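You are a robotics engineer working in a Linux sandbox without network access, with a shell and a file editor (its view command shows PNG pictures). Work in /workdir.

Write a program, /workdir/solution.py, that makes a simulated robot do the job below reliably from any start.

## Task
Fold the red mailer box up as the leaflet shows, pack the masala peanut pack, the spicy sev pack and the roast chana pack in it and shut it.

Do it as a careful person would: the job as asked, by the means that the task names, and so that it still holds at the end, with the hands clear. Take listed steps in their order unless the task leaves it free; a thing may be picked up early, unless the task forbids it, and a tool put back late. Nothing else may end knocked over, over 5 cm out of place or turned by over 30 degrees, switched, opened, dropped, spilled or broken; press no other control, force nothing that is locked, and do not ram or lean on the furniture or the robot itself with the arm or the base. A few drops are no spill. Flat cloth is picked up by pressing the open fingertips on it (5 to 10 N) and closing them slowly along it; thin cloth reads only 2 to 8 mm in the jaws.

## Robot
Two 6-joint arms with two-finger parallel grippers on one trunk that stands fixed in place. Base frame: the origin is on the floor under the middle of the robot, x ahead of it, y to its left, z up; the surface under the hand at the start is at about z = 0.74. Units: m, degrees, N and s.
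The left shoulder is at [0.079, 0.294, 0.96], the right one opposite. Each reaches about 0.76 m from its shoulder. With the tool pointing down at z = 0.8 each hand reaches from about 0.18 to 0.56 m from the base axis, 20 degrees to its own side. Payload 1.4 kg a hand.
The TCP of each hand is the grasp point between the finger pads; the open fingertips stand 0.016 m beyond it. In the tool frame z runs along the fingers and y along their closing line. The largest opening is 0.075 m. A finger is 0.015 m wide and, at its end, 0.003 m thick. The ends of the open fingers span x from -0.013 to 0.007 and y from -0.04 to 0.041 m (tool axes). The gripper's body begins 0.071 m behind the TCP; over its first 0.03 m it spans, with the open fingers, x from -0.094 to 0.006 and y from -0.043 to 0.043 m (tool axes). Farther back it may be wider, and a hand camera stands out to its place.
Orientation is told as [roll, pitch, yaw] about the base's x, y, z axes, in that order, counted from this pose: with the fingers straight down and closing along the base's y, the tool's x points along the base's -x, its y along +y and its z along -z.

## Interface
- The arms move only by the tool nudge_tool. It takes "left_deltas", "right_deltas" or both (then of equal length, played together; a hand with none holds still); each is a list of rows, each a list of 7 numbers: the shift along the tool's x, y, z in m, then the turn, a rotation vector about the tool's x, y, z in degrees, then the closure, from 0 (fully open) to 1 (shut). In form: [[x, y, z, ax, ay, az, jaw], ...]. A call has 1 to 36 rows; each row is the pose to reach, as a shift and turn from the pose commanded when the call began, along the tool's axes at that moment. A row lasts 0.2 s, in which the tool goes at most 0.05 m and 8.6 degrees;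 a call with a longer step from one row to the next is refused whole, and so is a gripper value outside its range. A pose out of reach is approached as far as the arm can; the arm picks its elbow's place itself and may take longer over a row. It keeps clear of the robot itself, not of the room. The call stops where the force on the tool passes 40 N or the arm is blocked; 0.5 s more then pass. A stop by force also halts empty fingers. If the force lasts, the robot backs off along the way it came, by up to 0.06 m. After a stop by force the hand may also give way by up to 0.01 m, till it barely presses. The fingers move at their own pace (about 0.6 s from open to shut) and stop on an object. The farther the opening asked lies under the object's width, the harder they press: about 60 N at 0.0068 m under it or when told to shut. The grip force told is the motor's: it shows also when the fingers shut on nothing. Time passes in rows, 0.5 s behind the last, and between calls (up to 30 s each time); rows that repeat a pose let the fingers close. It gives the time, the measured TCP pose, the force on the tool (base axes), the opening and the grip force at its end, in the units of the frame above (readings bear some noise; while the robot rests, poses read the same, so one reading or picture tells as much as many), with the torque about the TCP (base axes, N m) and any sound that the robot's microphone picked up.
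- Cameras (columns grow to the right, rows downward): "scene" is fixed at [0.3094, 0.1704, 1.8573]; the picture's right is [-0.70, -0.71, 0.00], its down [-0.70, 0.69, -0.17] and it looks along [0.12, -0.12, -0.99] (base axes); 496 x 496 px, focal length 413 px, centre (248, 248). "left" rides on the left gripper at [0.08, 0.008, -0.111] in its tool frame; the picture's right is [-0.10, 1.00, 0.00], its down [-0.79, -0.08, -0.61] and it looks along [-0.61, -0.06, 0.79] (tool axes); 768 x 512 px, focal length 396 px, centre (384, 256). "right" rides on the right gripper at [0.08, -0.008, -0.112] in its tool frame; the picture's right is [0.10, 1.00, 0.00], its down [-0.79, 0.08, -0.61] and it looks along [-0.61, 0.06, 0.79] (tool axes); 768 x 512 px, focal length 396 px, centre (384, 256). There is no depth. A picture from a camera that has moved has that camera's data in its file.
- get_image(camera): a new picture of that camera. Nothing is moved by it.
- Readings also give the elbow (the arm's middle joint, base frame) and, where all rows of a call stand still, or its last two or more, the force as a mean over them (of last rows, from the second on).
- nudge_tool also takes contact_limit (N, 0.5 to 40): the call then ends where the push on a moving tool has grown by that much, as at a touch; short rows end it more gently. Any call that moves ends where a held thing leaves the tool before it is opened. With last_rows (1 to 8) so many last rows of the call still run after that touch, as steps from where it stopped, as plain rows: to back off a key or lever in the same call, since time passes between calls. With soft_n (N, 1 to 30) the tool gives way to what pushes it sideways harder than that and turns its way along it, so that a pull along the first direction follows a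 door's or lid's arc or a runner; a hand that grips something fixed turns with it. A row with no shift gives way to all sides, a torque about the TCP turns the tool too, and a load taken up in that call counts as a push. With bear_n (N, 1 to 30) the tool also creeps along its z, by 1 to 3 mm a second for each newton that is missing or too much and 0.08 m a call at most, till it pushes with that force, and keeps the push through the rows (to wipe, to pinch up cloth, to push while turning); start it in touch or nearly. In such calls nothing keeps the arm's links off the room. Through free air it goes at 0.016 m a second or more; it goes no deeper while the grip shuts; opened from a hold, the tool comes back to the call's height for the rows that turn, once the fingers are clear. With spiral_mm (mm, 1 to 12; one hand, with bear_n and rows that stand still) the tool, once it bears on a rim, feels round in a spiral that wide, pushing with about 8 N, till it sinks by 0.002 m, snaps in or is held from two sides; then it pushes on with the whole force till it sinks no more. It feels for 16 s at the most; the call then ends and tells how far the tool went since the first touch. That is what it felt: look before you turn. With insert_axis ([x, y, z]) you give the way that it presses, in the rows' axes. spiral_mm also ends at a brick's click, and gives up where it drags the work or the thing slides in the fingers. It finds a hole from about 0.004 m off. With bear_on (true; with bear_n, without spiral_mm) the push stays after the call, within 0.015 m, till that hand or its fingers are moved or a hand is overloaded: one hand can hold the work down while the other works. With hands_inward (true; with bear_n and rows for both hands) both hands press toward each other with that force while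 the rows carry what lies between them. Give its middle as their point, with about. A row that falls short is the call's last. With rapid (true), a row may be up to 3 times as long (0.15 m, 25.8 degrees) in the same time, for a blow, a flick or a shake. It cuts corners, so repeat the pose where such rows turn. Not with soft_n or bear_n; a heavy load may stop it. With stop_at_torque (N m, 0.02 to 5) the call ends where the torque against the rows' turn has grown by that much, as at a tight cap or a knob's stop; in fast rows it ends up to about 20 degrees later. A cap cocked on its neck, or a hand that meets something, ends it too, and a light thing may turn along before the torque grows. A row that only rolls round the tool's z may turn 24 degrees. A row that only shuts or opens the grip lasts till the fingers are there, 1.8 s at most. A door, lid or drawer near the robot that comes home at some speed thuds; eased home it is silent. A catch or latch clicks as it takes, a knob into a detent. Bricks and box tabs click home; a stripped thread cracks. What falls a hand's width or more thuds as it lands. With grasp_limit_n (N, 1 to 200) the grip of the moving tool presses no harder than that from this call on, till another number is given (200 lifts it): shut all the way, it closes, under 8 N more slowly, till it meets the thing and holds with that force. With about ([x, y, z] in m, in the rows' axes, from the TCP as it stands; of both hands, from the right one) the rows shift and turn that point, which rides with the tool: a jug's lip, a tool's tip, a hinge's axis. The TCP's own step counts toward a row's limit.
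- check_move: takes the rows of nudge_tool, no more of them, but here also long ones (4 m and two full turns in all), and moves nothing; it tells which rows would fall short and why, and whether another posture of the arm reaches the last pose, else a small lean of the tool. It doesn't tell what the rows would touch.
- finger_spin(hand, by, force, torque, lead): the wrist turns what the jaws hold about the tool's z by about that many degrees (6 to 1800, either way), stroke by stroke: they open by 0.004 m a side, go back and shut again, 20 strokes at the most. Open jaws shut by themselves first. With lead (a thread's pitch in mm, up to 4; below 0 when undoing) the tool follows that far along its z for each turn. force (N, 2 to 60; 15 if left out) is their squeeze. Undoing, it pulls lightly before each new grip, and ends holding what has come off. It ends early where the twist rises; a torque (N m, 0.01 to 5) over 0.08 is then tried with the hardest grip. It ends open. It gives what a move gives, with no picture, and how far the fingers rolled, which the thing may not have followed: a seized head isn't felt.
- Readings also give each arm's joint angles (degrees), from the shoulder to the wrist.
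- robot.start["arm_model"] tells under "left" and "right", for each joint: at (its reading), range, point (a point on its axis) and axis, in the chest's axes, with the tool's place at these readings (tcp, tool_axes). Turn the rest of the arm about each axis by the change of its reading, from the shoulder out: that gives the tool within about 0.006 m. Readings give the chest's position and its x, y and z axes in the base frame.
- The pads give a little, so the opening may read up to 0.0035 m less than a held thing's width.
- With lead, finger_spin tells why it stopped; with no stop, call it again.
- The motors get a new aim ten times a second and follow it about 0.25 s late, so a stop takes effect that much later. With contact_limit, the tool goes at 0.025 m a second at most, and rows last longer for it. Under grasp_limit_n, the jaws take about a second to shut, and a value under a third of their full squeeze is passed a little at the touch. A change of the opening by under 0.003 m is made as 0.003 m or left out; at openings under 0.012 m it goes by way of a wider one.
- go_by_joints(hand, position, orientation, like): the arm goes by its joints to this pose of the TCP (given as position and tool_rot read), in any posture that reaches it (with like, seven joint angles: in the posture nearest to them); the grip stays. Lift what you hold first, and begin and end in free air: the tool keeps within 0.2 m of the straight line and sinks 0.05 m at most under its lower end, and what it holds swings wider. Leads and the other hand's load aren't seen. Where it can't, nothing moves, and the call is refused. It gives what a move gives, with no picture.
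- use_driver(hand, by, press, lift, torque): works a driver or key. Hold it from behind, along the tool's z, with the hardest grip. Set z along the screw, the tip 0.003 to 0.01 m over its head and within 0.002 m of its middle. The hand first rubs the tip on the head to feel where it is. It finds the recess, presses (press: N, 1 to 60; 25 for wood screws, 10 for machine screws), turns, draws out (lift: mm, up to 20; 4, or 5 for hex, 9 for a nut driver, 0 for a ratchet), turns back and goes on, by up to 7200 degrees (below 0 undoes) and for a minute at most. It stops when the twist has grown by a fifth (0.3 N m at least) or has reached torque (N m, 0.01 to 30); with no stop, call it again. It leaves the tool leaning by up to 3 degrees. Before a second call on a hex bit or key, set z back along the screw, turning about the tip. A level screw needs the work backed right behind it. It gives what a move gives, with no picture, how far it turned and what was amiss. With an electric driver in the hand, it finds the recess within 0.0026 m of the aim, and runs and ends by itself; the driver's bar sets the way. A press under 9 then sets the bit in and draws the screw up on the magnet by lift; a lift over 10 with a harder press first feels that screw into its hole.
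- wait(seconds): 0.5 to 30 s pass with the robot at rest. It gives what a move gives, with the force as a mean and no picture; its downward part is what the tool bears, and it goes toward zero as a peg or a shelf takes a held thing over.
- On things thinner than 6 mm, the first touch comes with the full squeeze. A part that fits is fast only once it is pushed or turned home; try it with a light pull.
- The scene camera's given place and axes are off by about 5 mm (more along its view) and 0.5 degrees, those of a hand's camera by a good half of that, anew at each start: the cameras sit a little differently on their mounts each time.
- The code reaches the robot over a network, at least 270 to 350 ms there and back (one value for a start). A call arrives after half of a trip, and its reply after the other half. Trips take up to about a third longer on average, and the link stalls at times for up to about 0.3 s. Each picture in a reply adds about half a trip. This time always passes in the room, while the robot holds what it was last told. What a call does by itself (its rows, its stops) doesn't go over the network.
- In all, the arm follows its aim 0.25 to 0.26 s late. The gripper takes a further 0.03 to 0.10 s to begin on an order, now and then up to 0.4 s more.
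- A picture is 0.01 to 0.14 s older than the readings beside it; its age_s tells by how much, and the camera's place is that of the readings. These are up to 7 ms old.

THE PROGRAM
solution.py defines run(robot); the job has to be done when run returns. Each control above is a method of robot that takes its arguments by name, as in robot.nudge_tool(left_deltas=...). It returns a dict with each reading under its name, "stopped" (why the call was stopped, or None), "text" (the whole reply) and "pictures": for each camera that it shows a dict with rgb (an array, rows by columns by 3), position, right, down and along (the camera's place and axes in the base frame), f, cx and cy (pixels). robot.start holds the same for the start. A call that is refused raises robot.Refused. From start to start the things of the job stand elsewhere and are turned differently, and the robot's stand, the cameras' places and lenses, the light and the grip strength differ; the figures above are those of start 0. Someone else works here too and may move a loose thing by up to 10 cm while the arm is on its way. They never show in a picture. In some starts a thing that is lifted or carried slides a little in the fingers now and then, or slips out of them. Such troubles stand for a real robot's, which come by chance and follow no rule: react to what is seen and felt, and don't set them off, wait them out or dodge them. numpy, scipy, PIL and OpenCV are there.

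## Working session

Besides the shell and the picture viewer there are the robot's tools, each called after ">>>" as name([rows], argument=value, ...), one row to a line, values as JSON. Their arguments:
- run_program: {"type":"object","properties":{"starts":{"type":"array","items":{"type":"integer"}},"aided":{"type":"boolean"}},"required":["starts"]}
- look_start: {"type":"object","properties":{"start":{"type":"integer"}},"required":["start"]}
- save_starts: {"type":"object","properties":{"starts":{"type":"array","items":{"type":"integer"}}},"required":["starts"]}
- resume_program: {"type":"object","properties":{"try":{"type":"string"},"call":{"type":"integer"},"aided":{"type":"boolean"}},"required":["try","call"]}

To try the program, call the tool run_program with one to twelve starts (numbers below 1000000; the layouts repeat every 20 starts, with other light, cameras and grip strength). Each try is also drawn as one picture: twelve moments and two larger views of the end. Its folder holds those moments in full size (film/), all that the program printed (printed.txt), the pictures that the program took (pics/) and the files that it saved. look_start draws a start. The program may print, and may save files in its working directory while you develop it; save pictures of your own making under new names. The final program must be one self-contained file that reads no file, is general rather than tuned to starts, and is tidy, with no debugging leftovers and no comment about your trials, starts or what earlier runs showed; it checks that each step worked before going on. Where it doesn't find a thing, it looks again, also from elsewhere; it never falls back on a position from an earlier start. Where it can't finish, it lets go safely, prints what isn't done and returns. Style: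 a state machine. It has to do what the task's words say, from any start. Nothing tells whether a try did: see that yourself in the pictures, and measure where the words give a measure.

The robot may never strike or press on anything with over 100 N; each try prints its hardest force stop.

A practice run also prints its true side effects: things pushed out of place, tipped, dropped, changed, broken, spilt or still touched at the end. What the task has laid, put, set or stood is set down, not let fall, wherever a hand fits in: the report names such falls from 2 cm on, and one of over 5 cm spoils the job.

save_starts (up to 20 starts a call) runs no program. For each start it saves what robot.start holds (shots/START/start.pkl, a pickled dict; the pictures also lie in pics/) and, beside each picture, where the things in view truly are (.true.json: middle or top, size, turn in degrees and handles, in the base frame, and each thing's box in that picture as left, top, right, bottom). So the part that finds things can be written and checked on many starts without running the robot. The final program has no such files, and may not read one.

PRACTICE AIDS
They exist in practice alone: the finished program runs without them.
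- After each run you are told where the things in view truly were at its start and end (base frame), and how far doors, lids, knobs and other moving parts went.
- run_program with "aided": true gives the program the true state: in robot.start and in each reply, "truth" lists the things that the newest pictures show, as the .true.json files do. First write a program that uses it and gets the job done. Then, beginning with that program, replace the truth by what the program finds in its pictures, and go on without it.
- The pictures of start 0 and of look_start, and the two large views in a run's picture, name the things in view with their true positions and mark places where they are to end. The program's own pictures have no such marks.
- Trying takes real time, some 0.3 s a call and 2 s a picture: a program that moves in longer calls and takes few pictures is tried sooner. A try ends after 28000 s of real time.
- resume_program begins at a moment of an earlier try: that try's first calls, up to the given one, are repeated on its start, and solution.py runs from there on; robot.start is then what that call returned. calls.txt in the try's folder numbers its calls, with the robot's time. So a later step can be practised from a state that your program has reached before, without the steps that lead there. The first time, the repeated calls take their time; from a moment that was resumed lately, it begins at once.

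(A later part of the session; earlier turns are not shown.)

```bash
cd /workdir; sed -n 1,330p src/d_job.py
```

```text
# ------------------------------------------------------------------------------- ways to stand

OTHER = {'left': 'right', 'right': 'left'}
HOME = {'left': Aim((390, 440, 945), tool(-62, 62), gap=OPEN), 'right': Aim((330, -215, 945), tool(62, 60), gap=OPEN)}

# Where the box is put so that the arms reach what they fold: x, y and yaw.
TURNING_PLACE = vec(390, 190)
WALL_POSE = vec(410, 114, 93)
SIDE_POSE = {'left': vec(400, 190, 12), 'right': vec(375, 190, -3)}
FLAP_POSE = {'left': vec(412, 70, 28), 'right': vec(415, 140, -20)}

# Views of the flat blank from which an arm's errors show best: azimuth, slope, roll and distance.
SURVEY = {'left': ((-80, 55, -20, 370), (-100, 95, 20, 310), (-10, 90, 0, 310), (100, 110, 10, 320)),
          'right': ((90, 55, 0, 390), (60, 50, -90, 340), (50, 70, -20, 320), (110, 35, 90, 370))}
PLACES_IN_BOX = dict(zip(TINTS, (33, -33, 0)))
UPRIGHT, SHUT = {'front': 90, 'back': 90.5}, {'lid': 91, 'tuck': 88}

# The way of the lid down: its angle, that of the tuck flap, and how far along and off the flap the finger is.
# The flap is bent only once the lid's crease resists enough for the lid not to run ahead.
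CLOSING = ((-20, 0, 43, 3), (-5, 0, 43, 3), (8, 0, 44, 2), (17, 77, 45, 0), (25, 88, 43, 0), (32, 99, 40, 0),
           (39, 108, 38, 0), (46, 113, 37, 0), (53, 114, 37, 0), (59, 114, 36, 0), (67, 111, 33, 0))


def gaze(point, azimuth, slope, roll, distance):
    """The aim at which a hand's camera has the point in view, clear of the fingers."""
    return Aim(point, tool(azimuth, slope, roll), vec(80, 0, -111) + distance * vec(-sind(26), 0, cosd(26)), gap=OPEN)


def steep(hand, points):
    """The steepest way in which the hand easily points at all these places."""
    azimuth = heading(np.mean(points, 0) - foot(hand))
    for slope in range(85, 34, -5):
        if all(leeway(hand, Aim(p + z * EZ, tool(azimuth, slope))) > 14 for p in points for z in (0, 40)):
            return tool(azimuth, slope)
    raise Trouble(f'the box is beyond the reach of the {hand} hand')


def scoop(hand, lean, tilt=24, yaw=0):
    """The tool as it comes at the hand's wall from outside, leaning back to get under it."""
    return rot(EZ, SIDE[hand] * yaw) @ rot(EY, SIDE[hand] * lean) @ tool(-90, 90 - tilt)


def leaning_out(hand, lean):
    """The tool as it comes at the hand's side wall from outside."""
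    return rot(EX, -SIDE[hand] * lean) @ tool(0, 65)


def lower_pad(hand):
    return vec(5, SIDE[hand] * OPEN / 2, 16)


def pack_grip(place, yaw):
    """The aims over a lying pack and at it, with the least sideways lean in which the right hand reaches them."""
    choices = []
    for azimuth, cost in ((yaw % 180, 0), (yaw % 180 - 180, 12)):
        along = vec(cosd(azimuth), sind(azimuth), 0)
        outward = np.sign(np.cross(along, EZ) @ (place - foot('right')))
        for lean in range(0, 50, 3):
            grip = Aim(place + 5 * EZ, rot(along, -outward * lean) @ tool(azimuth, 65))
            over = grip.shifted(90 * EZ - 40 * along).turned(place, rot(along, -outward * 8))
            if all(leeway('right', grip.shifted(z * EZ)) > 8 for z in (0, 75)):
                choices.append((lean + cost, drawn_in('right', over).but(gap=64), grip))
    require(choices, 'a pack lies out of reach')
    return min(choices, key=lambda choice: choice[0])[1:]


def closed_side(side):
    return {f'{side} {part}': angle
            for part, angle in (('outer', 90), ('top', 86), ('inner', 94), ('front ear', 90), ('back ear', 90))}


def require(condition, complaint):
    if not condition:
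        raise Trouble(complaint)


class Job:
    """The moves that fold and pack the box; each step begins and ends with both hands free."""

    def __init__(self, robot):
        self.arms, self.box = Arms(robot), Box(0, 0, 0)
        self.eyes = Eyes(robot, self.arms, self.box)
        self.found, self.pressed, self.packed, self.folds, self.repeats = False, set(), set(), Counter(), 0

    # ---- what has been seen and heard

    def is_at(self, pose, within):
        return np.linalg.norm((self.box.pose - pose) * (1, 1, 1.5)) < within

    def is_folded(self, **least):
        return all(self.box.angles[name] > angle for name, angle in least.items())

    def is_back_up(self):
        """Whether the back wall has been folded far enough; a lid that is hardly bent back speaks against it."""
        if self.box.pose[2] < 45 or self.folds['back'] > 2:
            return self.is_folded(back=50)
        return self.is_folded(back=82 if self.box.angles['lid'] < -28 else 88)

    def is_closed(self, side):
        outer, top, inner = (self.box.angles[f'{side} {part}'] for part in ('outer', 'top', 'inner'))
        return self.is_locked(side) or (outer > 80 and top + inner > 165)

    def is_locked(self, side):
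        return self.arms.clicks >= (2 if side == 'left' else 4)

    def is_square(self, side):
        """Whether a wing will pass inside its side; one that has been squeezed again and again may do with less."""
        least = 78 if 'tuck' in self.pressed else 91 - 2.5 * self.folds[f'{side} wing']
        return self.box.angles[f'{side} wing'] > least

    def is_tuck_in(self):
        return self.is_folded(lid=65, tuck=72)

    def is_ajar(self):
        return self.is_folded(lid=-10, tuck=30) and not self.is_tuck_in()

    def is_shut(self):
        return self.is_tuck_in() and self.is_folded(lid=86)

    # ---- small moves

    def park(self, *hands):
        self.arms.swing(**{hand: [HOME[hand]] for hand in hands or HANDS})

    def inspect(self, slip=5):
        self.park()
        if self.found:
            self.eyes.look('scene', *HANDS, slip=slip)

    def confirm(self, hand):
        require(self.eyes.look('scene', hand) < 15, 'the box has been moved')

    def hover(self, hand, *aims):
        """Go to a place above the box and make sure that the box is still where it was."""
        self.arms.swing(**{hand: aims})
        self.confirm(hand)

    def press(self, force, confirm=False, **spots):
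        """Set the shut fingertips down and lean on them."""
        arms = self.arms
        arms.swing(**{hand: [aim.shifted(45 * EZ, gap=0)] for hand, aim in spots.items()})
        if confirm:
            self.confirm(next(iter(spots)))
        arms.play({hand: [aim.shifted(12 * EZ), aim.shifted(-4 * EZ, push=-EZ, pace=4)]
                   for hand, aim in spots.items()}, pace=15)
        for share in (0.5, 1):
            arms.play({hand: [arms.here(hand, push=-share * force * EZ)] for hand in spots}, pace=12)

    def lift(self, *hands, by=45):
        """Take the weight off the fingertips and raise them."""
        self.arms.play({hand: [self.arms.here(hand).shifted(z * EZ) for z in (0, 12, by)] for hand in hands}, pace=20)

    def lean(self, hand, force, pace=12):
        self.arms.move(hand, self.arms.here(hand, push=-force * EZ), pace=pace)

    def pinch(self, hand, force):
        self.arms.jaws(hand, 0, force)
        require(self.arms.width(hand) > 1, f'the {hand} hand has missed the card')

    def let_go(self, hand):
        self.lean(hand, 0, 15)
        self.arms.jaws(hand, 30)
        clear = self.arms.aim[hand].shifted(70 * EZ)
        self.arms.move(hand, clear, clear.shifted(self.box.R @ vec(-20, SIDE[hand] * 45, 35)))

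    def back_off(self):
        """After trouble: let go, draw the hands out and up, and look at the box afresh."""
        arms, eyes = self.arms, self.eyes
        for hand in HANDS:
            arms.settle(hand)
            arms.jaws(hand, min(OPEN, max(arms.width(hand) + 10, 15)))
        for hand in HANDS:
            here = arms.here(hand)
            out = here.shifted(-50 * here.R[:, 2])
            up = out.shifted(max(0, TABLE + 200 - out.point[2]) * EZ)
            if here.point[2] < TABLE + 190:
                arms.move(hand, drawn_in(hand, out), drawn_in(hand, up), pace=20)
        eyes.doubt.update({name: max(doubt, 12) for name, doubt in eyes.doubt.items() if doubt > 2})
        self.inspect(slip=15)

    # ---- finding the box and bringing it where it is needed

    def find_blank(self):
        self.park()
        for camera in ('scene', *HANDS):
            try:
                return self.eyes.find_blank(camera)
            except Trouble:
                continue
        raise Trouble('no camera shows the flat box')

    def survey(self):
        """Look at the blank from all round, which shows how each arm and its camera are off."""
        self.find_blank()
        for hand in HANDS:
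            views = []
            for view in SURVEY[hand]:
                aim = gaze(self.box.origin, *view)
                if leeway(hand, aim) > 2:
                    self.arms.swing(**{hand: [aim]})
                    self.eyes.look(hand, slip=8)
                    views.append(self.eyes.views[hand])
            require(views, f'the box is beyond the reach of the {hand} hand')
            self.eyes.find_fingers(views)
            self.park(hand)
        self.found = True

    def shove(self, poses):
        """Slide and turn the flat blank through these poses under two pressing fingertips."""
        box = self.box
        poses = np.vstack([box.pose] + [np.linspace(a, b, 2 + int(np.linalg.norm((b - a) * (1, 1, 2)) / 20))[1:]
                                        for a, b in zip([box.pose] + poses, poses)])
        grip = rot(EZ, -(box.pose[2] + poses[-1, 2]) / 2) @ vec(0, 105, 0)
        tracks = {hand: np.array([Box(*pose).world(SIDE[hand] * grip + CARD * EZ) for pose in poses])
                  for hand in HANDS}
        self.press(12, True, **{hand: Aim(track[0], steep(hand, track)) for hand, track in tracks.items()})
        self.arms.play({hand: [self.arms.aim[hand].shifted((p - track[0]), push=12 * (0.5 * unit(way) - EZ))
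                               for p, way in zip(track, np.gradient(track, axis=0))]
                        for hand, track in tracks.items()}, pace=60)
        self.lift(*HANDS)
        box.place(*poses[-1])
        self.eyes.look('scene', 'left', slip=20)

    def place_blank(self):
        """Turn the blank in strokes, clear of the tray, till its lid points to the left."""
        for _ in range(6):
            if self.is_at(WALL_POSE, 14):
                return
            now, left = self.box.pose[2], WALL_POSE[2] - self.box.pose[2]
            then = now + np.clip(left + np.clip(left, -5, 5), -55, 55)
            poses = [vec(*TURNING_PLACE, now + 1), vec(*TURNING_PLACE, min(then, 80))] if now < 70 else []
            self.shove(poses + [vec(*WALL_POSE[:2], then)] * int(then > 80))

    def carry(self, hand, goal):
        """Slide the box to a pose by the wall that the hand pinches."""
        box, held = self.box, self.arms.aim[hand]
        grip, R = box.local(held.point), box.R.T @ held.R
        self.arms.move(hand, *[Box(*pose).aim(grip, R) for pose in np.linspace(box.pose, goal, 7)[1:]],
                       pace=25, bend=6)
        box.place(*goal)
        self.eyes.look('scene', OTHER[hand], slip=10, tilt=1)

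    def carry_by_front(self, pose):
        arms, box, R, grip = self.arms, self.box, rot(EY, -11) @ tool(-90, 84), vec(-64, 25, 38)
        over = [box.aim((130, 0, 270), tool(-90, 60))] * int(box.pose[2] > 45)
        self.hover('left', *over, box.aim(grip + (10, 0, 190), tool(-90, 66)), box.aim(grip + (-8, 0, 120), R, gap=60))
        arms.move('left', box.aim(grip + (-8, 0, 45), R), box.aim(grip, R), pace=20)
        self.pinch('left', 25)
        self.eyes.expect({'front': 78}, 6)
        self.carry('left', pose)
        arms.jaws('left', 38)
        arms.move('left', box.aim(grip + (-15, 0, 90), R), box.aim(grip + (-10, 60, 170), R))
        if pose[2] > 45:
            arms.swing(left=[box.aim((130, 0, 270), tool(-90, 60))])

    def at_side(self, hand, z, **more):
        """The aim that has a finger on either side of the hand's side wall."""
        return self.box.aim((8, SIDE[hand] * 89.7, z), tool(0, 65), **more)

    def straddle(self, hand, z):
        aside = self.box.R @ vec(-30, SIDE[hand] * 20, 0)
        self.hover(hand, self.at_side(hand, 170, gap=38).shifted(aside), self.at_side(hand, 95, gap=38))
        self.arms.move(hand, self.at_side(hand, 60), self.at_side(hand, z), pace=20)

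    def carry_by_side(self, pose):
        self.straddle('left', 27)
        self.pinch('left', 40)
        self.carry('left', pose)

    def bring_box(self, pose):
        """See to it that the box stands at a pose, by the means that its shape allows."""
        if pose is None or self.is_at(pose, 28) or self.is_tuck_in():
            return
        if self.is_closed('left'):
            self.carry_by_side(pose)
            self.let_go('left')
        elif self.is_folded(front=55):
            self.carry_by_front(pose)
        else:
            self.place_blank()
        self.inspect()
        require(self.is_at(pose, 40), 'the box does not go where it is needed')

    # ---- front and back wall

    def round_wall(self, hand, angle, radius, push=0, lean=52, gap=0):
        """The aim that has the fingertip behind the hand's wall when that stands at an angle."""
        out = SIDE[hand] * EX
        along, normal = out * cosd(angle) + EZ * sind(angle), EZ * cosd(angle) - out * sind(angle)
        return self.box.aim(HALF_X * out + (0, 20, CARD / 2) + radius * along - 4 * normal, scoop(hand, lean),
                            push * normal, at=lower_pad(hand) if gap else TIP, gap=gap)

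    def wall_angle(self, hand):
        """The angle of the hand's wall, from where the fingertip behind it is."""
        x, _, z = self.box.local(self.arms.where(hand)) * (SIDE[hand], 1, 1) - (HALF_X, 0, CARD / 2)
        return (heading((x, z)) + np.degrees(4 / max(np.hypot(x, z), 10))) % 360

    def drive(self, hand, first, last, aim, push):
        """Sweep a wall up to an angle, pushing harder for as long as the finger lags; return the push."""
        for _ in range(4):
            angles = np.linspace(first, last, int(abs(last - first) / 12) + 2)[1:]
            self.arms.move(hand, *[aim(angle, push) for angle in angles], pace=18)
            first = self.wall_angle(hand)
            if last - first < 5 or push >= 12:
                break
            push = min(12, push + 0.16 * (last - first))
        return push

    def overfold(self, hand, first, push, forces, goal, radius):
        """Fold a wall so far over the base that it springs back to upright."""
        def aim(angle, push, radius=52):
            return self.round_wall(hand, angle, radius, push, np.interp(angle, (90, 150), (52, 30)))

        self.drive(hand, first, 126, aim, push)
        for force in forces:
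            self.arms.move(hand, aim(min(self.wall_angle(hand) + 5, 160), force, radius), pace=10)
            if self.wall_angle(hand) > goal + 6 * self.repeats:
                break
        self.arms.move(hand, aim(140, 0), aim(115, 0), self.round_wall(hand, 80, 60),
                       self.round_wall(hand, 50, 110), pace=20)

    def feel_table(self, point, R):
        """Touch the table with the left hand's lower pad, and return the height that it reads there."""
        def aim(z, **more):
            return self.box.aim(point + z * EZ, R, at=lower_pad('left'), **more)

        self.arms.swing(left=[aim(45, gap=OPEN)])
        self.arms.move('left', aim(12), aim(-4, push=-EZ, pace=4), pace=15, rest=1)
```

```bash
cd /workdir; sed -n 330,660p src/d_job.py
```

```text
        self.arms.move('left', aim(12), aim(-4, push=-EZ, pace=4), pace=15, rest=1)
        return self.box.local(self.arms.where('left'))[2] * EZ

    def tuck_edge(self, angles=()):
        R, t = self.box.panel('tuck', angles)
        return R @ vec(289, 20, 0) + t

    def flick(self):
        """Lift the tuck flap's edge by friction on one corner of a pad, so far that it stays up a little."""
        arms, box, pad, edge = self.arms, self.box, lower_pad('left'), self.tuck_edge()
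        level = self.feel_table(edge * (1, 1, 0) + 14 * EX, scoop('left', 10, 24, 13))
        arms.move('left', box.aim(edge * (1, 1, 0) + level, scoop('left', 10, 24, 13), (-8, 0, -1.5), at=pad), pace=7)
        beside, aims = box.local(arms.where('left')) - edge, []
        for back, lid, tuck, lift in ((3, 5, 3, 1), (5, 11, 6, 1.6), (6, 19, 8, 2.2), (6, 27, 8, 2.5)):
            angles = {'back': back, 'lid': lid, 'tuck': tuck}
            R = scoop('left', 10 + 0.3 * (back + lid + tuck), 24, 13)
            push = box.panel('tuck', angles)[0] @ (-8, 0, lift)
            aims.append(box.aim(self.tuck_edge(angles) + beside, R, push, at=pad))
        self.eyes.expect({'back': 0}, 1)
        self.eyes.expect({'lid': 6, 'tuck': 0}, 5)
        if beside[0] > -14:
            arms.move('left', *aims)
        here = box.local(arms.where('left'))
        arms.move('left', box.aim(here, scoop('left', 25), at=pad),
                  box.aim((330, 20, max(0.7 * here[2], 30)), scoop('left', 35), at=pad))
        self.eyes.look('scene', 'left')

    def raise_lid(self, first, last, radius):
        """With the lower finger under the tuck flap, swing the lid and the back wall up."""
        self.arms.move('left', *[self.round_wall('left', angle, np.interp(angle, (15, 50), radius), 1.2, 55, OPEN)
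                                 for angle in np.linspace(first, last, int((last - first) / 12) + 1)], pace=25)

    def prop_lid(self):
        """Bend the back crease so that the lid stands off the table."""
        arms, box = self.arms, self.box
        self.press(23, True, right=box.aim((-30, 20, CARD), scoop('right', 30, 15)))
        for _ in range(4):
            if self.tuck_edge()[2] < 7:
                self.flick()
        require(self.tuck_edge()[2] > 5, 'the tuck flap does not come off the table')
        level = self.feel_table(vec(309, 20, 0), scoop('left', 57))
        level += np.clip(self.tuck_edge()[2] / 2 - 3, 0.5, 10) * EZ
        arms.move('left', *[box.aim(vec(x, 20, 0) + level, scoop('left', 57), at=lower_pad('left'))
                            for x in (309, 260)], pace=8)
        self.eyes.expect({'back': 14, 'lid': 9}, 7)
        self.raise_lid(8, 58 + 4 * self.repeats, (200, 200))
        arms.move('left', *[self.round_wall('left', angle, radius, gap=OPEN)
                            for angle, radius in ((35, 205), (20, 220), (20, 255), (35, 275))])
        self.lift('right')

    def scoop_front(self):
        """Tip the blank over its propped back wall, get under the front wall and raise it."""
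        arms, box = self.arms, self.box

        def aim(angle, radius, push=0):
            return self.round_wall('right', angle, radius, push, gap=OPEN)

        spot, R = box.panel('back')[0] @ vec(45, 20, 0) + HALF_X * EX, scoop('left', 5, 15)
        self.hover('left', box.aim(spot + 90 * EZ, R, gap=0))
        arms.move('left', box.aim(spot + 12 * EZ, R), box.aim((*spot[:2], 4), R, -5 * EZ, pace=6))
        arms.swing(right=[aim(25, 130)])
        arms.move('right', aim(11, 82), aim(16, 45), pace=20)
        self.lift('left', by=60)
        self.press(24, left=box.aim((20, 10, CARD), scoop('left', 36, 15)))
        self.eyes.expect({'front': 86, 'left front ear': -25, 'right front ear': -25})
        push = self.drive('right', 16, 72, lambda angle, push: aim(angle, 48, push * min(1, angle / 30)), 6)
        arms.move('right', aim(45, 50), aim(24, 70), aim(24, 95))
        return push

    def fold_front(self):
        arms, box = self.arms, self.box
        if self.is_folded(front=25):
            push = 5.5
            self.press(24, True, left=box.aim((20, 10, CARD), scoop('left', 36, 15)))
            self.eyes.expect({'front': 86, 'left front ear': -25, 'right front ear': -25})
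            arms.swing(right=[self.round_wall('right', 25, 130)])
        else:
            push = self.scoop_front() - 1
        arms.move('right', self.round_wall('right', 24, 95, lean=48), self.round_wall('right', 22, 58, lean=50))
        self.overfold('right', 25, push, (10, 13, 16, 19, 22, 25), 154, 52)
        self.lift('left', by=90)

    def fold_back(self):
        """Fold the back wall, while the right hand holds the base down and leans out of the lid's way."""
        arms, box, eyes, angle = self.arms, self.box, self.eyes, self.box.angles['back']

        def leaning(lean, force):
            return upright.but(R=box.R @ scoop('right', lean, 22), push=-force * EZ)

        arms.swing(left=[self.round_wall('left', min(angle, 40), 275, gap=OPEN)])
        self.hover('right', box.aim((-100, 20, 150), scoop('right', 20, 22), gap=0),
                   box.aim((-18, 0, 95), scoop('right', 4, 22)))
        self.press(22, right=box.aim((-18, 0, CARD), scoop('right', 0, 22)))
        upright = arms.aim['right']
        eyes.expect({'front': 66, 'left front ear': -15, 'right front ear': -15}, 10)
        arms.move('right', leaning(32, 22))
        eyes.look('scene', 'left')
        eyes.expect({'back': 85, 'lid': -35, 'left back ear': -38, 'right back ear': -38})
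        eyes.expect({'front': 70, 'left front ear': -16, 'right front ear': -16}, 10)
        if angle < 50:
            slope = max(15, angle + 0.6 * box.angles['lid'])
            arms.move('left', *[self.round_wall('left', slope - 10, radius, 0, 55, OPEN) for radius in (245, 172)])
            self.raise_lid(slope, 110, (172, 184))
            arms.move('left', *[self.round_wall('left', *at, gap=OPEN) for at in ((85, 190), (55, 200), (42, 245))])
        arms.move('left', *[self.round_wall('left', *at, lean=57) for at in ((38, 245), (30, 130), (42, 58))])
        self.overfold('left', 50, 6.5, (14, 19, 23, 26, 29, 32, 34), 163, 59)
        self.folds['back'] += 1
        arms.move('right', leaning(32, 15), leaning(40, 15), pace=15, rest=2)
        arms.move('right', leaning(0, 12), bend=5)
        self.lift('right', by=100)
        arms.swing(left=[box.aim((260, 20, 130), scoop('left', 45))])

    # ---- ears and side walls

    def hold_front(self, angle):
        """Pinch the front wall with the right hand, set it to an angle and lean on it."""
        def aim(height, **more):
            wall = rot(EY, angle - 90)
            return self.box.aim(vec(-HALF_X, -55, CARD / 2) + wall @ (height * EZ), wall @ tool(90, 56), **more)

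        self.hover('right', aim(120, gap=52))
        self.arms.move('right', aim(80), aim(32), pace=20)
        self.pinch('right', 30)
        self.lean('right', 15)
        self.eyes.expect({'front': angle}, min(4, self.eyes.doubt['front'] + 1))

    def fold_ear(self, hand, wall):
        """Fold an ear so far in that it springs back to lie along the side."""
        s, end, name = SIDE[hand], 1 if wall == 'back' else -1, f'{hand} {wall} ear'

        def aim(angle, push=0, radius=40, up=0):
            along, normal = vec(-end * sind(angle), s * cosd(angle), 0), vec(-end * cosd(angle), -s * sind(angle), 0)
            if wall == 'back':
                R = tool(-s * np.interp(angle, (-45, 20, 155), (82, 80, 72)), np.interp(angle, (20, 155), (34, 44)),
                         s * np.interp(angle, (10, 120), (-75, 0)))
            else:
                R = tool(-s * np.interp(angle, (-45, 60, 155), (74, 92, 105)), 42)
            return self.box.aim(vec(end * HALF_X, s * 89.8, 22 + up) + radius * along - 4 * normal, R,
                                push * normal, gap=0)

        for _ in range(3):
            if self.box.angles[name] > 70:
                return
            first = min(self.box.angles[name], 0) - (40 if wall == 'back' else 28)
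            start, outward = aim(first, 0, 50), self.box.R @ (s * EY)
            self.eyes.expect({name: 85}, 10)
            self.arms.swing(**{hand: [start.shifted(55 * outward + 40 * EZ, gap=0)]})
            self.arms.move(hand, start.shifted(40 * outward + 8 * EZ), start, pace=25)
            self.arms.move(hand, *[aim(angle, 2.2) for angle in np.linspace(first + 25, 156, 13)], pace=18)
            self.arms.move(hand, aim(130), aim(100), aim(75, 0, 45), aim(60, 0, 95, 25), pace=22)
            self.arms.swing(**{hand: [self.box.aim((0, s * 210, 75), tool(-s * 85, 60), gap=OPEN)]})
            self.eyes.look('scene', hand)
        require(self.box.angles[name] > 70, f'the {name} does not stay in')

    def straighten_walls(self):
        """Nudge the back wall and tilt the held front wall upright, or the side won't close over their ears."""
        arms, box = self.arms, self.box

        def aim(x, y, z=36, push=0):
            return box.aim((x, y, z), tool(-82, 34, -75), -push * EX, gap=0)

        arms.swing(left=[aim(40, 190, 70), aim(90, 150, 45)])
        arms.move('left', aim(85, 76), aim(60, 76, push=3), pace=20, rest=1)
        arms.move('left', aim(80, 76), aim(85, 150, 45), aim(40, 190, 70), pace=20)
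        arms.move('right', arms.aim['right'].turned(box.world((-HALF_X, 0, CARD / 2)), rot(box.R @ EY, 5)))

    def raise_side(self, hand):
        """Tip the held box, get under the flat side, raise it and bend its inner wall over the ears."""
        arms, box, s, holder = self.arms, self.box, SIDE[hand], OTHER[hand]

        def under(outer, top, inner, push, lean, gap):
            R, t = box.panel(f'{hand} inner', {f'{hand} outer': outer, f'{hand} top': top, f'{hand} inner': inner})
            return box.aim(R @ vec(0, s * 210, -5) + t, leaning_out(hand, lean), push * R[:, 2],
                           at=(0, -s * gap / 2, 16), gap=gap)

        level, low = arms.here(holder), leaning_out(hand, 52)
        arms.swing(**{hand: [box.aim((20, s * 275, 70), low, gap=0)]})
        tipped = level.turned(box.world((0, -s * HALF_Y, 0)), rot(box.R @ EX, s * 13))
        arms.move(holder, level, tipped.shifted(3 * EZ), pace=15)
        arms.move(hand, box.aim((0, s * 255, 31), low), box.aim((0, s * 205, 28), low), pace=20)
        arms.move(holder, level, level.but(push=-15 * EZ), pace=15)
        arms.move(hand, *[under(a, 8, 8, 1.6, np.interp(a, (30, 90), (52, 15)), np.interp(a, (55, 90), (0, OPEN)))
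                          for a in np.linspace(25, 90, 6)], pace=20)
        arms.move(hand, *[under(90, top, 13, 2.5, lean, OPEN) for top, lean in ((25, 8), (45, 3), (65, 0))], pace=15)
        arms.move(hand, self.astride(hand, 43, 68, 75, 90, 2.5), self.astride(hand, 44, 52, 72, 110, 2.5), pace=8)

    def raise_side_again(self, hand):
        """Push a side that has sprung half open upright with the outer finger, and set the other on its inner wall."""
        s, first = SIDE[hand], np.clip(self.box.angles[f'{hand} outer'] - 20, 15, 60)

        def behind(angle, radius=57, push=0):
            along, normal = vec(0, s * cosd(angle), sind(angle)), vec(0, -s * sind(angle), cosd(angle))
            return self.box.aim(vec(8, s * HALF_Y, CARD / 2) + radius * along - 2 * normal,
                                leaning_out(hand, np.interp(angle, (35, 90), (54, 12))), push * normal,
                                at=(0, s * OPEN / 2, 16), gap=OPEN)

        self.arms.swing(**{hand: [behind(first, 140)]})
        self.arms.move(hand, behind(first), *[behind(angle, push=2) for angle in np.linspace(first + 15, 90, 5)],
                       pace=15)
        self.arms.move(hand, self.astride(hand, 42, 66, 54, 110), self.astride(hand, 44, 52, 54, 110, 2.5), pace=8)

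    def astride(self, hand, y, z, gap, angle, push=0):
        """The aim that has the inner fingertip at a place in the box, pushing on a wall that is bent by an angle."""
        s = SIDE[hand]
        return self.box.aim((8, s * y, z), tool(0, 65), push * vec(0, -s * cosd(angle), -sind(angle)),
                            at=(0, -s * gap / 2, 16), gap=gap)

    def roll_side(self, hand):
        """Sweep the inner wall down and close the fingers on the whole side."""
        arms = self.arms
        arms.move(hand, *[self.astride(hand, *row) for row in (
            (46, 46, 56, 117, 2.5), (51, 36, 47, 130, 2.5), (55, 28, 42, 141, 2.5), (60, 19, 37, 151, 2),
            (66, 11, 31, 159, 2))], pace=4, rest=1)
        arms.move(hand, self.astride(hand, 76, 10, 18, 170, 2), self.astride(hand, 85, 10, 9.6, 180).but(gap=0),
                  pace=4, rest=2)
        arms.move(hand, self.at_side(hand, 12))
        thickness = arms.width(hand)
        arms.jaws(hand, thickness + 14)
        require(6 < thickness < 11, f'the {hand} side does not close')

    def seat_tabs(self, hand):
        """Pinch the side lightly and lean on it till its tabs click; rocking lets the fingers creep down."""
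        arms = self.arms
        for squeeze in (10, 6, 10, 4, 12, 7):
            if self.is_locked(hand):
                break
            arms.move(hand, self.at_side(hand, 34, gap=18), pace=20)
            self.pinch(hand, squeeze)
            for force, rock in ((8, 0), (15, 0), (15, 8), (15, 8), (20, 0), (20, 8), (20, 8)):
                if self.is_locked(hand) or arms.where(hand)[2] < TABLE + 14:
                    break
                self.lean(hand, force, 8)
                if rock and not self.is_locked(hand):
                    aim, axis = arms.aim[hand], self.box.R @ EY
                    arms.move(hand, *[aim.turned(aim.point, rot(axis, angle)) for angle in (rock, -rock, 0)], bend=6)
            self.lean(hand, 0, 15)
            arms.jaws(hand, 18)
        arms.jaws(hand, 30 if self.is_locked(hand) else 55)
        arms.move(hand, self.at_side(hand, 30), self.at_side(hand, 110))

    def close_side(self, hand):
        """While the other hand holds the box, fold the ears in, roll the side over them and seat it."""
        sprung = self.is_folded(**{f'{hand} outer': 25, f'{hand} inner': 35})
        if hand == 'left':
            self.hold_front(82)
        else:
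            self.carry_by_side(SIDE_POSE['right'])
            self.lean('left', 15)
        if not sprung:
            self.fold_ear(hand, 'back')
            self.fold_ear(hand, 'front')
        if hand == 'left':
            self.straighten_walls()
        self.eyes.expect(closed_side(hand))
        self.eyes.expect({'front': 88, 'back': 88}, 1.5)
        (self.raise_side_again if sprung else self.raise_side)(hand)
        self.roll_side(hand)
        self.seat_tabs(hand)
        if self.is_locked(hand):
            self.eyes.know(closed_side(hand), 0.5)
        self.let_go(OTHER[hand])

    def touch_top(self, hand, aim, places):
        """Feel for the top of the hand's side, and stay on the first place that bears the fingertips."""
        for y in places:
            self.arms.move(hand, aim(y, 80), aim(y, 56).but(push=-EZ, pace=5), pace=20, rest=1)
            if self.box.local(self.arms.where(hand))[2] > 62:
                return y
            self.arms.move(hand, aim(y, 80), pace=20)
        raise Trouble(f'the top of the {hand} side is not to be felt')

    def over_side(self, hand, aim):
        self.hover(hand, aim(100, 150).shifted(self.box.R @ vec(-30, 0, 0)), aim(90, 105))

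    def press_side(self, hand):
        """Press on top of the side, so that its tabs go all the way home."""
        def aim(y, z):
            return self.box.aim((8, SIDE[hand] * y, z), tool(0, 72), gap=5)

        if not self.is_locked(hand):
            self.straddle(hand, 30)
            self.seat_tabs(hand)
        self.over_side(hand, aim)
        self.touch_top(hand, aim, (87, 82, 92, 77))
        for force in (8, 15):
            self.lean(hand, force)
        self.lift(hand)
        if self.is_locked(hand):
            self.pressed.add(hand)
            self.eyes.fix(closed_side(hand) | (UPRIGHT if hand == 'right' else {}))

    # ---- the flaps of the lid

    def on_lid(self, panel, angles, point, R, push=(0, 0, 0), **more):
        """An aim in a panel's flat coordinates, with the tool turned as if the panel stood upright."""
        frame, shift = self.box.panel(panel, angles)
        return self.box.aim(frame @ vec(*point) + shift, frame @ rot(EY, 90) @ R, frame @ vec(*push), **more)

    def wring(self, hand, aim, first, most, rest):
        """Pinch a flap, turn it over its crease and let it come back to where it rests."""
        arms = self.arms
        arms.swing(**{hand: [aim(first, 70).but(gap=52)]})
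        arms.move(hand, aim(first), pace=30)
        self.pinch(hand, 30)
        arms.move(hand, *map(aim, np.r_[np.linspace(first, most, 15)[1:], np.linspace(most, rest, 7)[1:]]))
        arms.jaws(hand, 22)
        arms.move(hand, aim(rest, 52), pace=30)

    def fold_wing(self, hand):
        """Fold a wing so far onto the lid that it springs back to square."""
        arms, s, name, R = self.arms, SIDE[hand], f'{hand} wing', tool(-SIDE[hand] * 88, 13)

        def held(angle, out=0):
            return self.on_lid(name, {name: angle}, (184, s * (110 + out), CARD / 2), tool(-s * 90, 18))

        def astride(angle, gap, push=0, radius=39):
            along, normal = vec(0, s * cosd(angle), sind(angle)), vec(0, -s * sind(angle), cosd(angle))
            return self.on_lid('lid', {}, vec(184, s * 81.6, CARD / 2) + radius * along - CARD / 2 * normal, R,
                               push * normal, at=(0, -np.sign(R[0, 1]) * gap / 2, 16), gap=gap)

        self.eyes.expect({name: 90}, 10)
        self.eyes.expect({'lid': self.box.angles['lid']}, 8)
        if self.box.angles[name] < 30:
            self.wring(hand, held, self.box.angles[name], 95, 50)
            arms.move(hand, astride(20, 50, 0, 85), pace=25)
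        else:
            arms.swing(**{hand: [astride(20, 50, 0, 85)]})
        arms.move(hand, astride(25, 50, 0, 55), pace=25)
        arms.move(hand, *[astride(*row) for row in (
            (45, 60, 0), (60, 62, 0.5), (75, 62, 1), (90, 58, 2), (105, 52, 2.5), (120, 44, 2), (135, 36, 1.5),
            (150, 26, 1), (168, 14, 0))], pace=12, rest=2)
```

```bash
cd /workdir; sed -n 660,983p src/d_job.py
```

```text
            (150, 26, 1), (168, 14, 0))], pace=12, rest=2)
        deeper = self.on_lid('lid', {}, (184, s * 40, CARD), R, gap=12.7 - 2 * self.folds[name])
        arms.move(hand, astride(150, 30), deeper.but(gap=30), deeper, pace=12, rest=2)
        self.folds[name] += 1
        arms.move(hand, astride(150, 35), astride(120, 60), astride(90, 70), astride(70, 70, 0, 50),
                  astride(35, 70, 0, 88), pace=22)

    def fold_right_wing(self):
        self.carry_by_side(FLAP_POSE['right'])
        self.lean('left', 12)
        self.fold_wing('right')
        self.park('right')
        self.carry('left', FLAP_POSE['left'])
        self.let_go('left')

    def fold_left_wing(self):
        self.hold_front(90)
        self.fold_wing('left')
        self.let_go('right')

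    def fold_tuck(self):
        lid = self.box.angles['lid']

        def held(angle, out=0):
            return self.on_lid('tuck', {'tuck': angle, 'lid': np.interp(angle, (0, 70), (lid, -28))},
                               (254 + out * sind(25), 54 + out * cosd(25), CARD / 2), tool(-90, 25))

        self.hold_front(90)
        self.eyes.expect({'tuck': 52})
        self.eyes.expect({'lid': lid}, 8)
        self.wring('left', held, self.box.angles['tuck'], 105, 54)
        self.let_go('right')

    def press_tuck(self):
        """Crease the tuck flap further, yet only so far that it will spring against the front wall and hold the lid.

        The flat side of the fingers presses on its edge, straight towards the lid's crease, so the lid stays put.
        """
        arms, box = self.arms, self.box
        start = vec(box.angles['lid'], box.angles['tuck'])

        def aim(share, push=0, over=0):
            R, t = box.panel('tuck', zip(('lid', 'tuck'), start + share * (vec(-41, 123) - start)))
            return box.aim(R @ vec(289, 0, 0) + t + over * EZ, tool(0, 13), push * tool(0, 13)[:, 0],
                           at=(6.5, 0, -45), gap=0)

        self.hover('right', aim(0, over=40).shifted(box.R @ vec(-110, 0, 0), gap=0))
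        self.eyes.expect({'lid': -34, 'tuck': 60}, 8)
        arms.move('right', aim(0, over=30), aim(0, over=5), pace=25)
        arms.move('right', *[aim(share, 1 + 3.5 * share) for share in np.linspace(0, 1, 6)], pace=10, rest=1)
        for push in (5.5, 7, 8.5):
            if arms.where('right')[2] > aim(1).point[2] + 2:
                arms.move('right', aim(1, push), pace=8, rest=1)
        depth = arms.where('right')[2] - aim(1).point[2]
        arms.move('right', aim(0.8, 2), aim(0.5, 1), aim(0.1), aim(0.1, over=30), pace=15)
        arms.move('right', arms.aim['right'].shifted(box.R @ vec(-110, 0, 10)))
        require(depth < 10, 'the tuck flap does not give')
        self.pressed.add('tuck')

    # ---- packing

    def find_pack(self, name):
        """Find a pack, and look at it closely from a side that shows all of it."""
        for camera in ('scene', 'right', 'left'):
            view = self.eyes.take(camera)
            places = pack_spot(name, view, view.eye(self.eyes.errors))[0]
            if len(places) > 300:
                break
        require(len(places) > 300, f'the {name} is not to be seen')
        for azimuth, slope in ((80, 80), (45, 85), (100, 60), (10, 85)):
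            aim = gaze(places.mean(0), azimuth, slope, 0, 300)
            if leeway('right', aim) > 2:
                self.arms.swing(right=[aim])
                view = self.eyes.take('right')
                pose = pack_pose(name, view, view.eye(self.eyes.errors))
                if pose:
                    return pose
        raise Trouble(f'the {name} is not in plain view')

    def pick(self, name):
        arms, (place, yaw) = self.arms, self.find_pack(name)
        over, grip = pack_grip(place, yaw)
        arms.swing(right=[over])
        view = self.eyes.take('right')
        again = pack_pose(name, view, view.eye(self.eyes.errors))
        if again:
            require(np.linalg.norm(again[0] - place) < 15, f'the {name} has been moved')
            grip = grip.but(point=again[0] + 5 * EZ)
        for aside in (0, 5, -5, 10, -10)[:1 + 2 * self.repeats]:
            aim = grip.shifted(aside * rot(EZ, yaw) @ EY)
            arms.move('right', aim.shifted(27 * EZ), aim.but(pace=7), pace=25, rest=1)
            if arms.where('right')[2] < grip.point[2] + 12:
                break
            arms.move('right', aim.shifted(27 * EZ), pace=25)
        else:
            raise Trouble(f'the fingers do not get down beside the {name}')
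        arms.jaws('right', 0, 16)
        require(abs(arms.width('right') - 41) < 5, f'the {name} is not between the fingers')
        arms.move('right', grip.shifted(15 * EZ, pace=8), drawn_in('right', grip.shifted(110 * EZ)), holding=True)

    def in_box(self, y, z, **more):
        """The aim that leads the right hand into the box, past its lid."""
        return self.box.aim((np.interp(z, (20, 80, 125), (3, -4, -30)), y, z), rot(EX, y / 8) @ tool(0, 65), **more)

    def is_on_floor(self):
        return self.box.local(self.arms.where('right'))[2] < 15

    def reach_floor(self, y, **how):
        """Go down into the box, feeling for room to either side; return the place where the hand is down."""
        places = y + vec(0, 0, -7, 7, -14, 14, 0)
        self.arms.move('right', self.in_box(y, 80), pace=25, **how)
        for last, y in zip(places, places[1:]):
            self.arms.move('right', self.in_box(last, 33), self.in_box(y, 33),
                           self.in_box(y, CARD + 4, push=-1.5 * EZ, pace=7), pace=25, rest=1, **how)
            if self.is_on_floor():
                break
        return y

    def leave_box(self, y):
        self.arms.move('right', self.in_box(y, 35, pace=10), self.in_box(y, 80), self.in_box(y, 125))

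    def stow(self, name):
        arms = self.arms
        self.hover('right', self.in_box(PLACES_IN_BOX[name], 125))
        require(arms.width('right') > 30, f'the {name} has slipped from the fingers')
        y = self.reach_floor(PLACES_IN_BOX[name], holding=True)
        arms.jaws('right', arms.width('right') + 7)
        self.leave_box(y)

    def make_room(self):
        """Spread the two packs in the box apart with the backs of the fingers."""
        self.hover('right', self.in_box(0, 125, gap=0))
        y = self.reach_floor(0)
        if self.is_on_floor():
            self.arms.move('right', *[self.in_box(y * share, CARD + 4, gap=gap) for share, gap in (
                (1, 12), (0.7, 20), (0.4, 28), (0, 36), (0, 44), (0, 52), (0, 52), (0, 44))])
        self.leave_box(0)

    def is_in_box(self, name):
        self.arms.swing(right=[gaze(self.box.origin, 50, 78, 0, 290)])
        view = self.eyes.take('right')
        places = pack_spot(name, view, view.eye(self.eyes.errors))[0]
        return len(places) > 300 and np.all(np.abs(self.box.local(places.mean(0))[:2]) < (45, 80))

    def pack(self, name):
        if not (self.repeats and self.is_in_box(name)):
            if not PLACES_IN_BOX[name]:
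                self.make_room()
            self.park('right')
            self.pick(name)
            self.stow(name)
            require(self.is_in_box(name), f'the {name} is not in the box')
        self.packed.add(name)

    # ---- shutting

    def hold_side(self):
        """Hold the box down with one fingertip on its right side, out of the way of the lid and its wing."""
        def aim(y, z):
            return self.box.aim((15, -y, z), rot(EX, 35) @ tool(0, 75), at=(0, 8, 16), gap=16)

        self.over_side('right', aim)
        edge = self.touch_top('right', aim, (97, 94, 91, 88, 85))
        self.arms.move('right', aim(edge, 80), pace=20)
        self.touch_top('right', aim, [edge - 4])
        self.lean('right', 8)
        self.lean('right', 15)
        require(self.box.local(self.arms.where('right'))[2] > 54, 'the finger has slid off the right side')

    def leave_side(self):
        here, out = self.arms.here('right'), self.box.R @ vec(0, -1, 1.2)
        self.arms.move('right', here, here.shifted(10 * out), here.shifted(70 * out), pace=20)

    def fork(self, lid, tuck, reach, off=0):
        """The aim that has one fingertip of the left hand on the tuck flap and the other on the lid.

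        They push with what the two creases take. reach is the first one's distance from the corner.
        """
        (R, t), (S, u) = (self.box.panel(name, {'lid': lid, 'tuck': tuck}) for name in ('tuck', 'lid'))
        short = np.interp(tuck, (70, 114), (23, 29))
        front = R @ vec(230.7 + reach, -25, 0) + t
        span = S @ vec(230.7 - short, -25, 0) + u - front
        gap, tilt = np.linalg.norm(span), min(-heading(span[::2]), np.interp(lid, (-38, -20), (18, 50)))
        on_tuck = (not off) * 3 * max(tuck - 60, 0) / reach
        on_lid = (lid > -15) * max(0, 130 - on_tuck * (reach + 109 * cosd(tuck))) / (109 - short)
        return self.box.aim(front - off * R[:, 2], rot(EY, tilt) @ tool(-90, np.interp(lid, (0, 45), (33, 55))),
                            on_tuck * R[:, 2] + on_lid * S[:, 2], at=(5, -gap / 2, 16), gap=gap)

    def follow(self, hand, aims):
        """Go through the aims one by one, and make up for how far the hand is pushed off them."""
        extra = np.zeros(3)
        for aim in aims:
            for _ in range(3):
                self.arms.move(hand, aim.shifted(extra, gap=aim.gap), pace=12)
                lag = aim.point - self.arms.where(hand)
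                extra = np.clip(extra + 0.7 * lag, -18, 18)
                if np.linalg.norm(lag) < 5:
                    break
            require(np.linalg.norm(lag) < 16, 'something is in the way of the lid')

    def feel_front(self):
        """Touch the front wall with the fork; return how far beyond its aims the hand gets, across that wall."""
        arms, box, fork = self.arms, self.box, self.fork(59, 114, 36)

        def aim(x, y, z, push=0):
            return fork.but(point=box.world((x, y, z)), push=box.R @ (push * EX), gap=fork.gap)

        self.hover('left', aim(-78, 80, 130))
        arms.move('left', aim(-75, -25, 100), aim(-75, -25, 56), pace=25)
        arms.move('left', aim(-HALF_X, -25, 56, 3), pace=5, rest=1)
        beyond = -HALF_X - CARD / 2 - box.local(arms.where('left'))[0]
        arms.move('left', aim(-75, -25, 56), aim(-75, -25, 100), aim(-78, 80, 130), pace=25)
        require(abs(beyond) < 15, 'the front wall is not where it is seen')
        return box.R @ EX * beyond

    def lead_tuck_in(self):
        """Swing the lid down in the fork of the fingers, which bends the tuck flap in behind the front wall."""
        box, beyond = self.box, self.feel_front()
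        lid, tuck = box.angles['lid'], box.angles['tuck']
        steps = [(lid, tuck, 46, 22), (lid, tuck, 46, 3)]
        steps += [(angle, max(bend, tuck), *more) for angle, bend, *more in CLOSING if angle > lid]
        aims = [self.fork(*step) for step in steps]
        aims = [aim.shifted(-beyond * np.interp(step[0], (-10, 40), (0, 1)), gap=aim.gap)
                for aim, step in zip(aims, steps)]
        self.eyes.expect(SHUT, 12)
        self.arms.swing(left=[aims[0].but(point=box.world((10, 125, 265)), gap=aims[0].gap),
                              aims[0].shifted(box.R @ vec(0, 110, 55)), aims[0].shifted(35 * EZ)])
        self.follow('left', aims)

    def reopen(self):
        """Hook a finger under a lid that has not gone in and bend it back, so that its crease resists again."""
        arms, box, finger = self.arms, self.box, tool(-90, 35)

        def under(angle, out=0):
            point = vec(HALF_X - 130 * cosd(angle), 80, 65 + 130 * sind(angle)) - out * finger[:, 2]
            return box.aim(point, finger, at=(-3, 0, -22), gap=0)

        first = max(0, 35 - box.angles['lid'])
        self.hold_side()
        self.pressed.discard('tuck')
        self.eyes.expect({'lid': -26, 'tuck': 45, 'left wing': 85, 'right wing': 85}, 12)
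        arms.swing(left=[under(first, 120), under(first, 65)])
        arms.move('left', *map(under, np.linspace(first, 147, 11)), pace=15, rest=1)
        arms.move('left', under(120), under(90), under(90, 80), pace=20)
        self.leave_side()

    def shut(self):
        arms, box = self.arms, self.box

        def on_top(lid, push, gap=OPEN):
            R, t = box.panel('lid', {'lid': lid})
            return box.aim(R @ vec(197, -25, -1) + t, rot(EY, -12) @ tool(-90, 55), push * R[:, 2],
                           at=(0, gap / 2, 16), gap=gap)

        self.hold_side()
        if self.is_tuck_in():
            self.eyes.expect(SHUT, 12)
            arms.swing(left=[on_top(70, 0).shifted(60 * EZ, gap=OPEN)])
        else:
            self.lead_tuck_in()
        arms.move('left', on_top(72, 3, 60), on_top(80, 4), on_top(88, 6), pace=8)
        arms.move('left', on_top(90, 12), pace=8, rest=2)
        arms.move('left', on_top(88, 0), on_top(70, 0), on_top(48, 0), pace=8)
        arms.move('left', on_top(48, 0).shifted(50 * EZ), on_top(48, 0).shifted(box.R @ vec(0, 130, 50)), pace=30)
        self.leave_side()
        arms.swing(**{hand: [gaze(box.origin + 45 * EZ, -SIDE[hand] * 75, 45, 0, 340)] for hand in HANDS})
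        self.eyes.look('scene', *HANDS)


# ------------------------------------------------------------------------------- state machine

# A state has the pose that the box is brought to first, what is then done, and the test that it is done.
State = namedtuple('State', 'name pose act is_done')


def side_states(side):
    return (State(f'close the {side} side', SIDE_POSE[side] if side == 'left' else None,
                  lambda job: job.close_side(side), lambda job: job.is_closed(side)),
            State(f'lock the {side} side', SIDE_POSE[side],
                  lambda job: job.press_side(side), lambda job: side in job.pressed))


def pack_state(name):
    return State(f'pack the {name}', FLAP_POSE['left'], lambda job: job.pack(name), lambda job: name in job.packed)


STATES = (
    State('find the blank', None, Job.survey, lambda job: job.found),
    State('prop the lid up', WALL_POSE, Job.prop_lid, lambda job: job.is_folded(back=7) or job.is_folded(front=25)),
    State('fold the front wall', WALL_POSE, Job.fold_front,
          lambda job: job.is_folded(front=79) or job.is_folded(back=50)),
    State('fold the back wall', WALL_POSE, Job.fold_back, Job.is_back_up),
    *side_states('left'),
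    *side_states('right'),
    State('open the lid again', None, Job.reopen, lambda job: not job.is_ajar()),
    State('fold the right wing', None, Job.fold_right_wing, lambda job: job.is_square('right')),
    State('fold the left wing', FLAP_POSE['left'], Job.fold_left_wing, lambda job: job.is_square('left')),
    State('fold the tuck flap', FLAP_POSE['left'], Job.fold_tuck, lambda job: job.is_folded(tuck=40)),
    State('crease the tuck flap', FLAP_POSE['left'], Job.press_tuck, lambda job: 'tuck' in job.pressed),
    *map(pack_state, TINTS),
    State('shut the lid', FLAP_POSE['left'], Job.shut, Job.is_shut))
BACK_OFF = State('back off', None, Job.back_off, None)
TRIES = 5


def run(robot):
    """Always take up the first state that is not done; after trouble, back off and look first."""
    job, tries, state = Job(robot), Counter(), STATES[0]
    while state and tries[state.name] < TRIES:
        job.repeats = tries[state.name]
        tries[state.name] += 1
        try:
            job.bring_box(state.pose)
            state.act(job)
            if state is not BACK_OFF:
                job.inspect()
        except Trouble as trouble:
            print(f'Trouble while trying to {state.name}: {trouble}')
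            state = BACK_OFF
        else:
            tries[BACK_OFF.name] = 0
            state = next((state for state in STATES if not state.is_done(job)), None)
    left = [state.name for state in STATES if not state.is_done(job)]
    print('Not done: ' + ', '.join(left) if left else 'The box is folded, packed and shut.')
```

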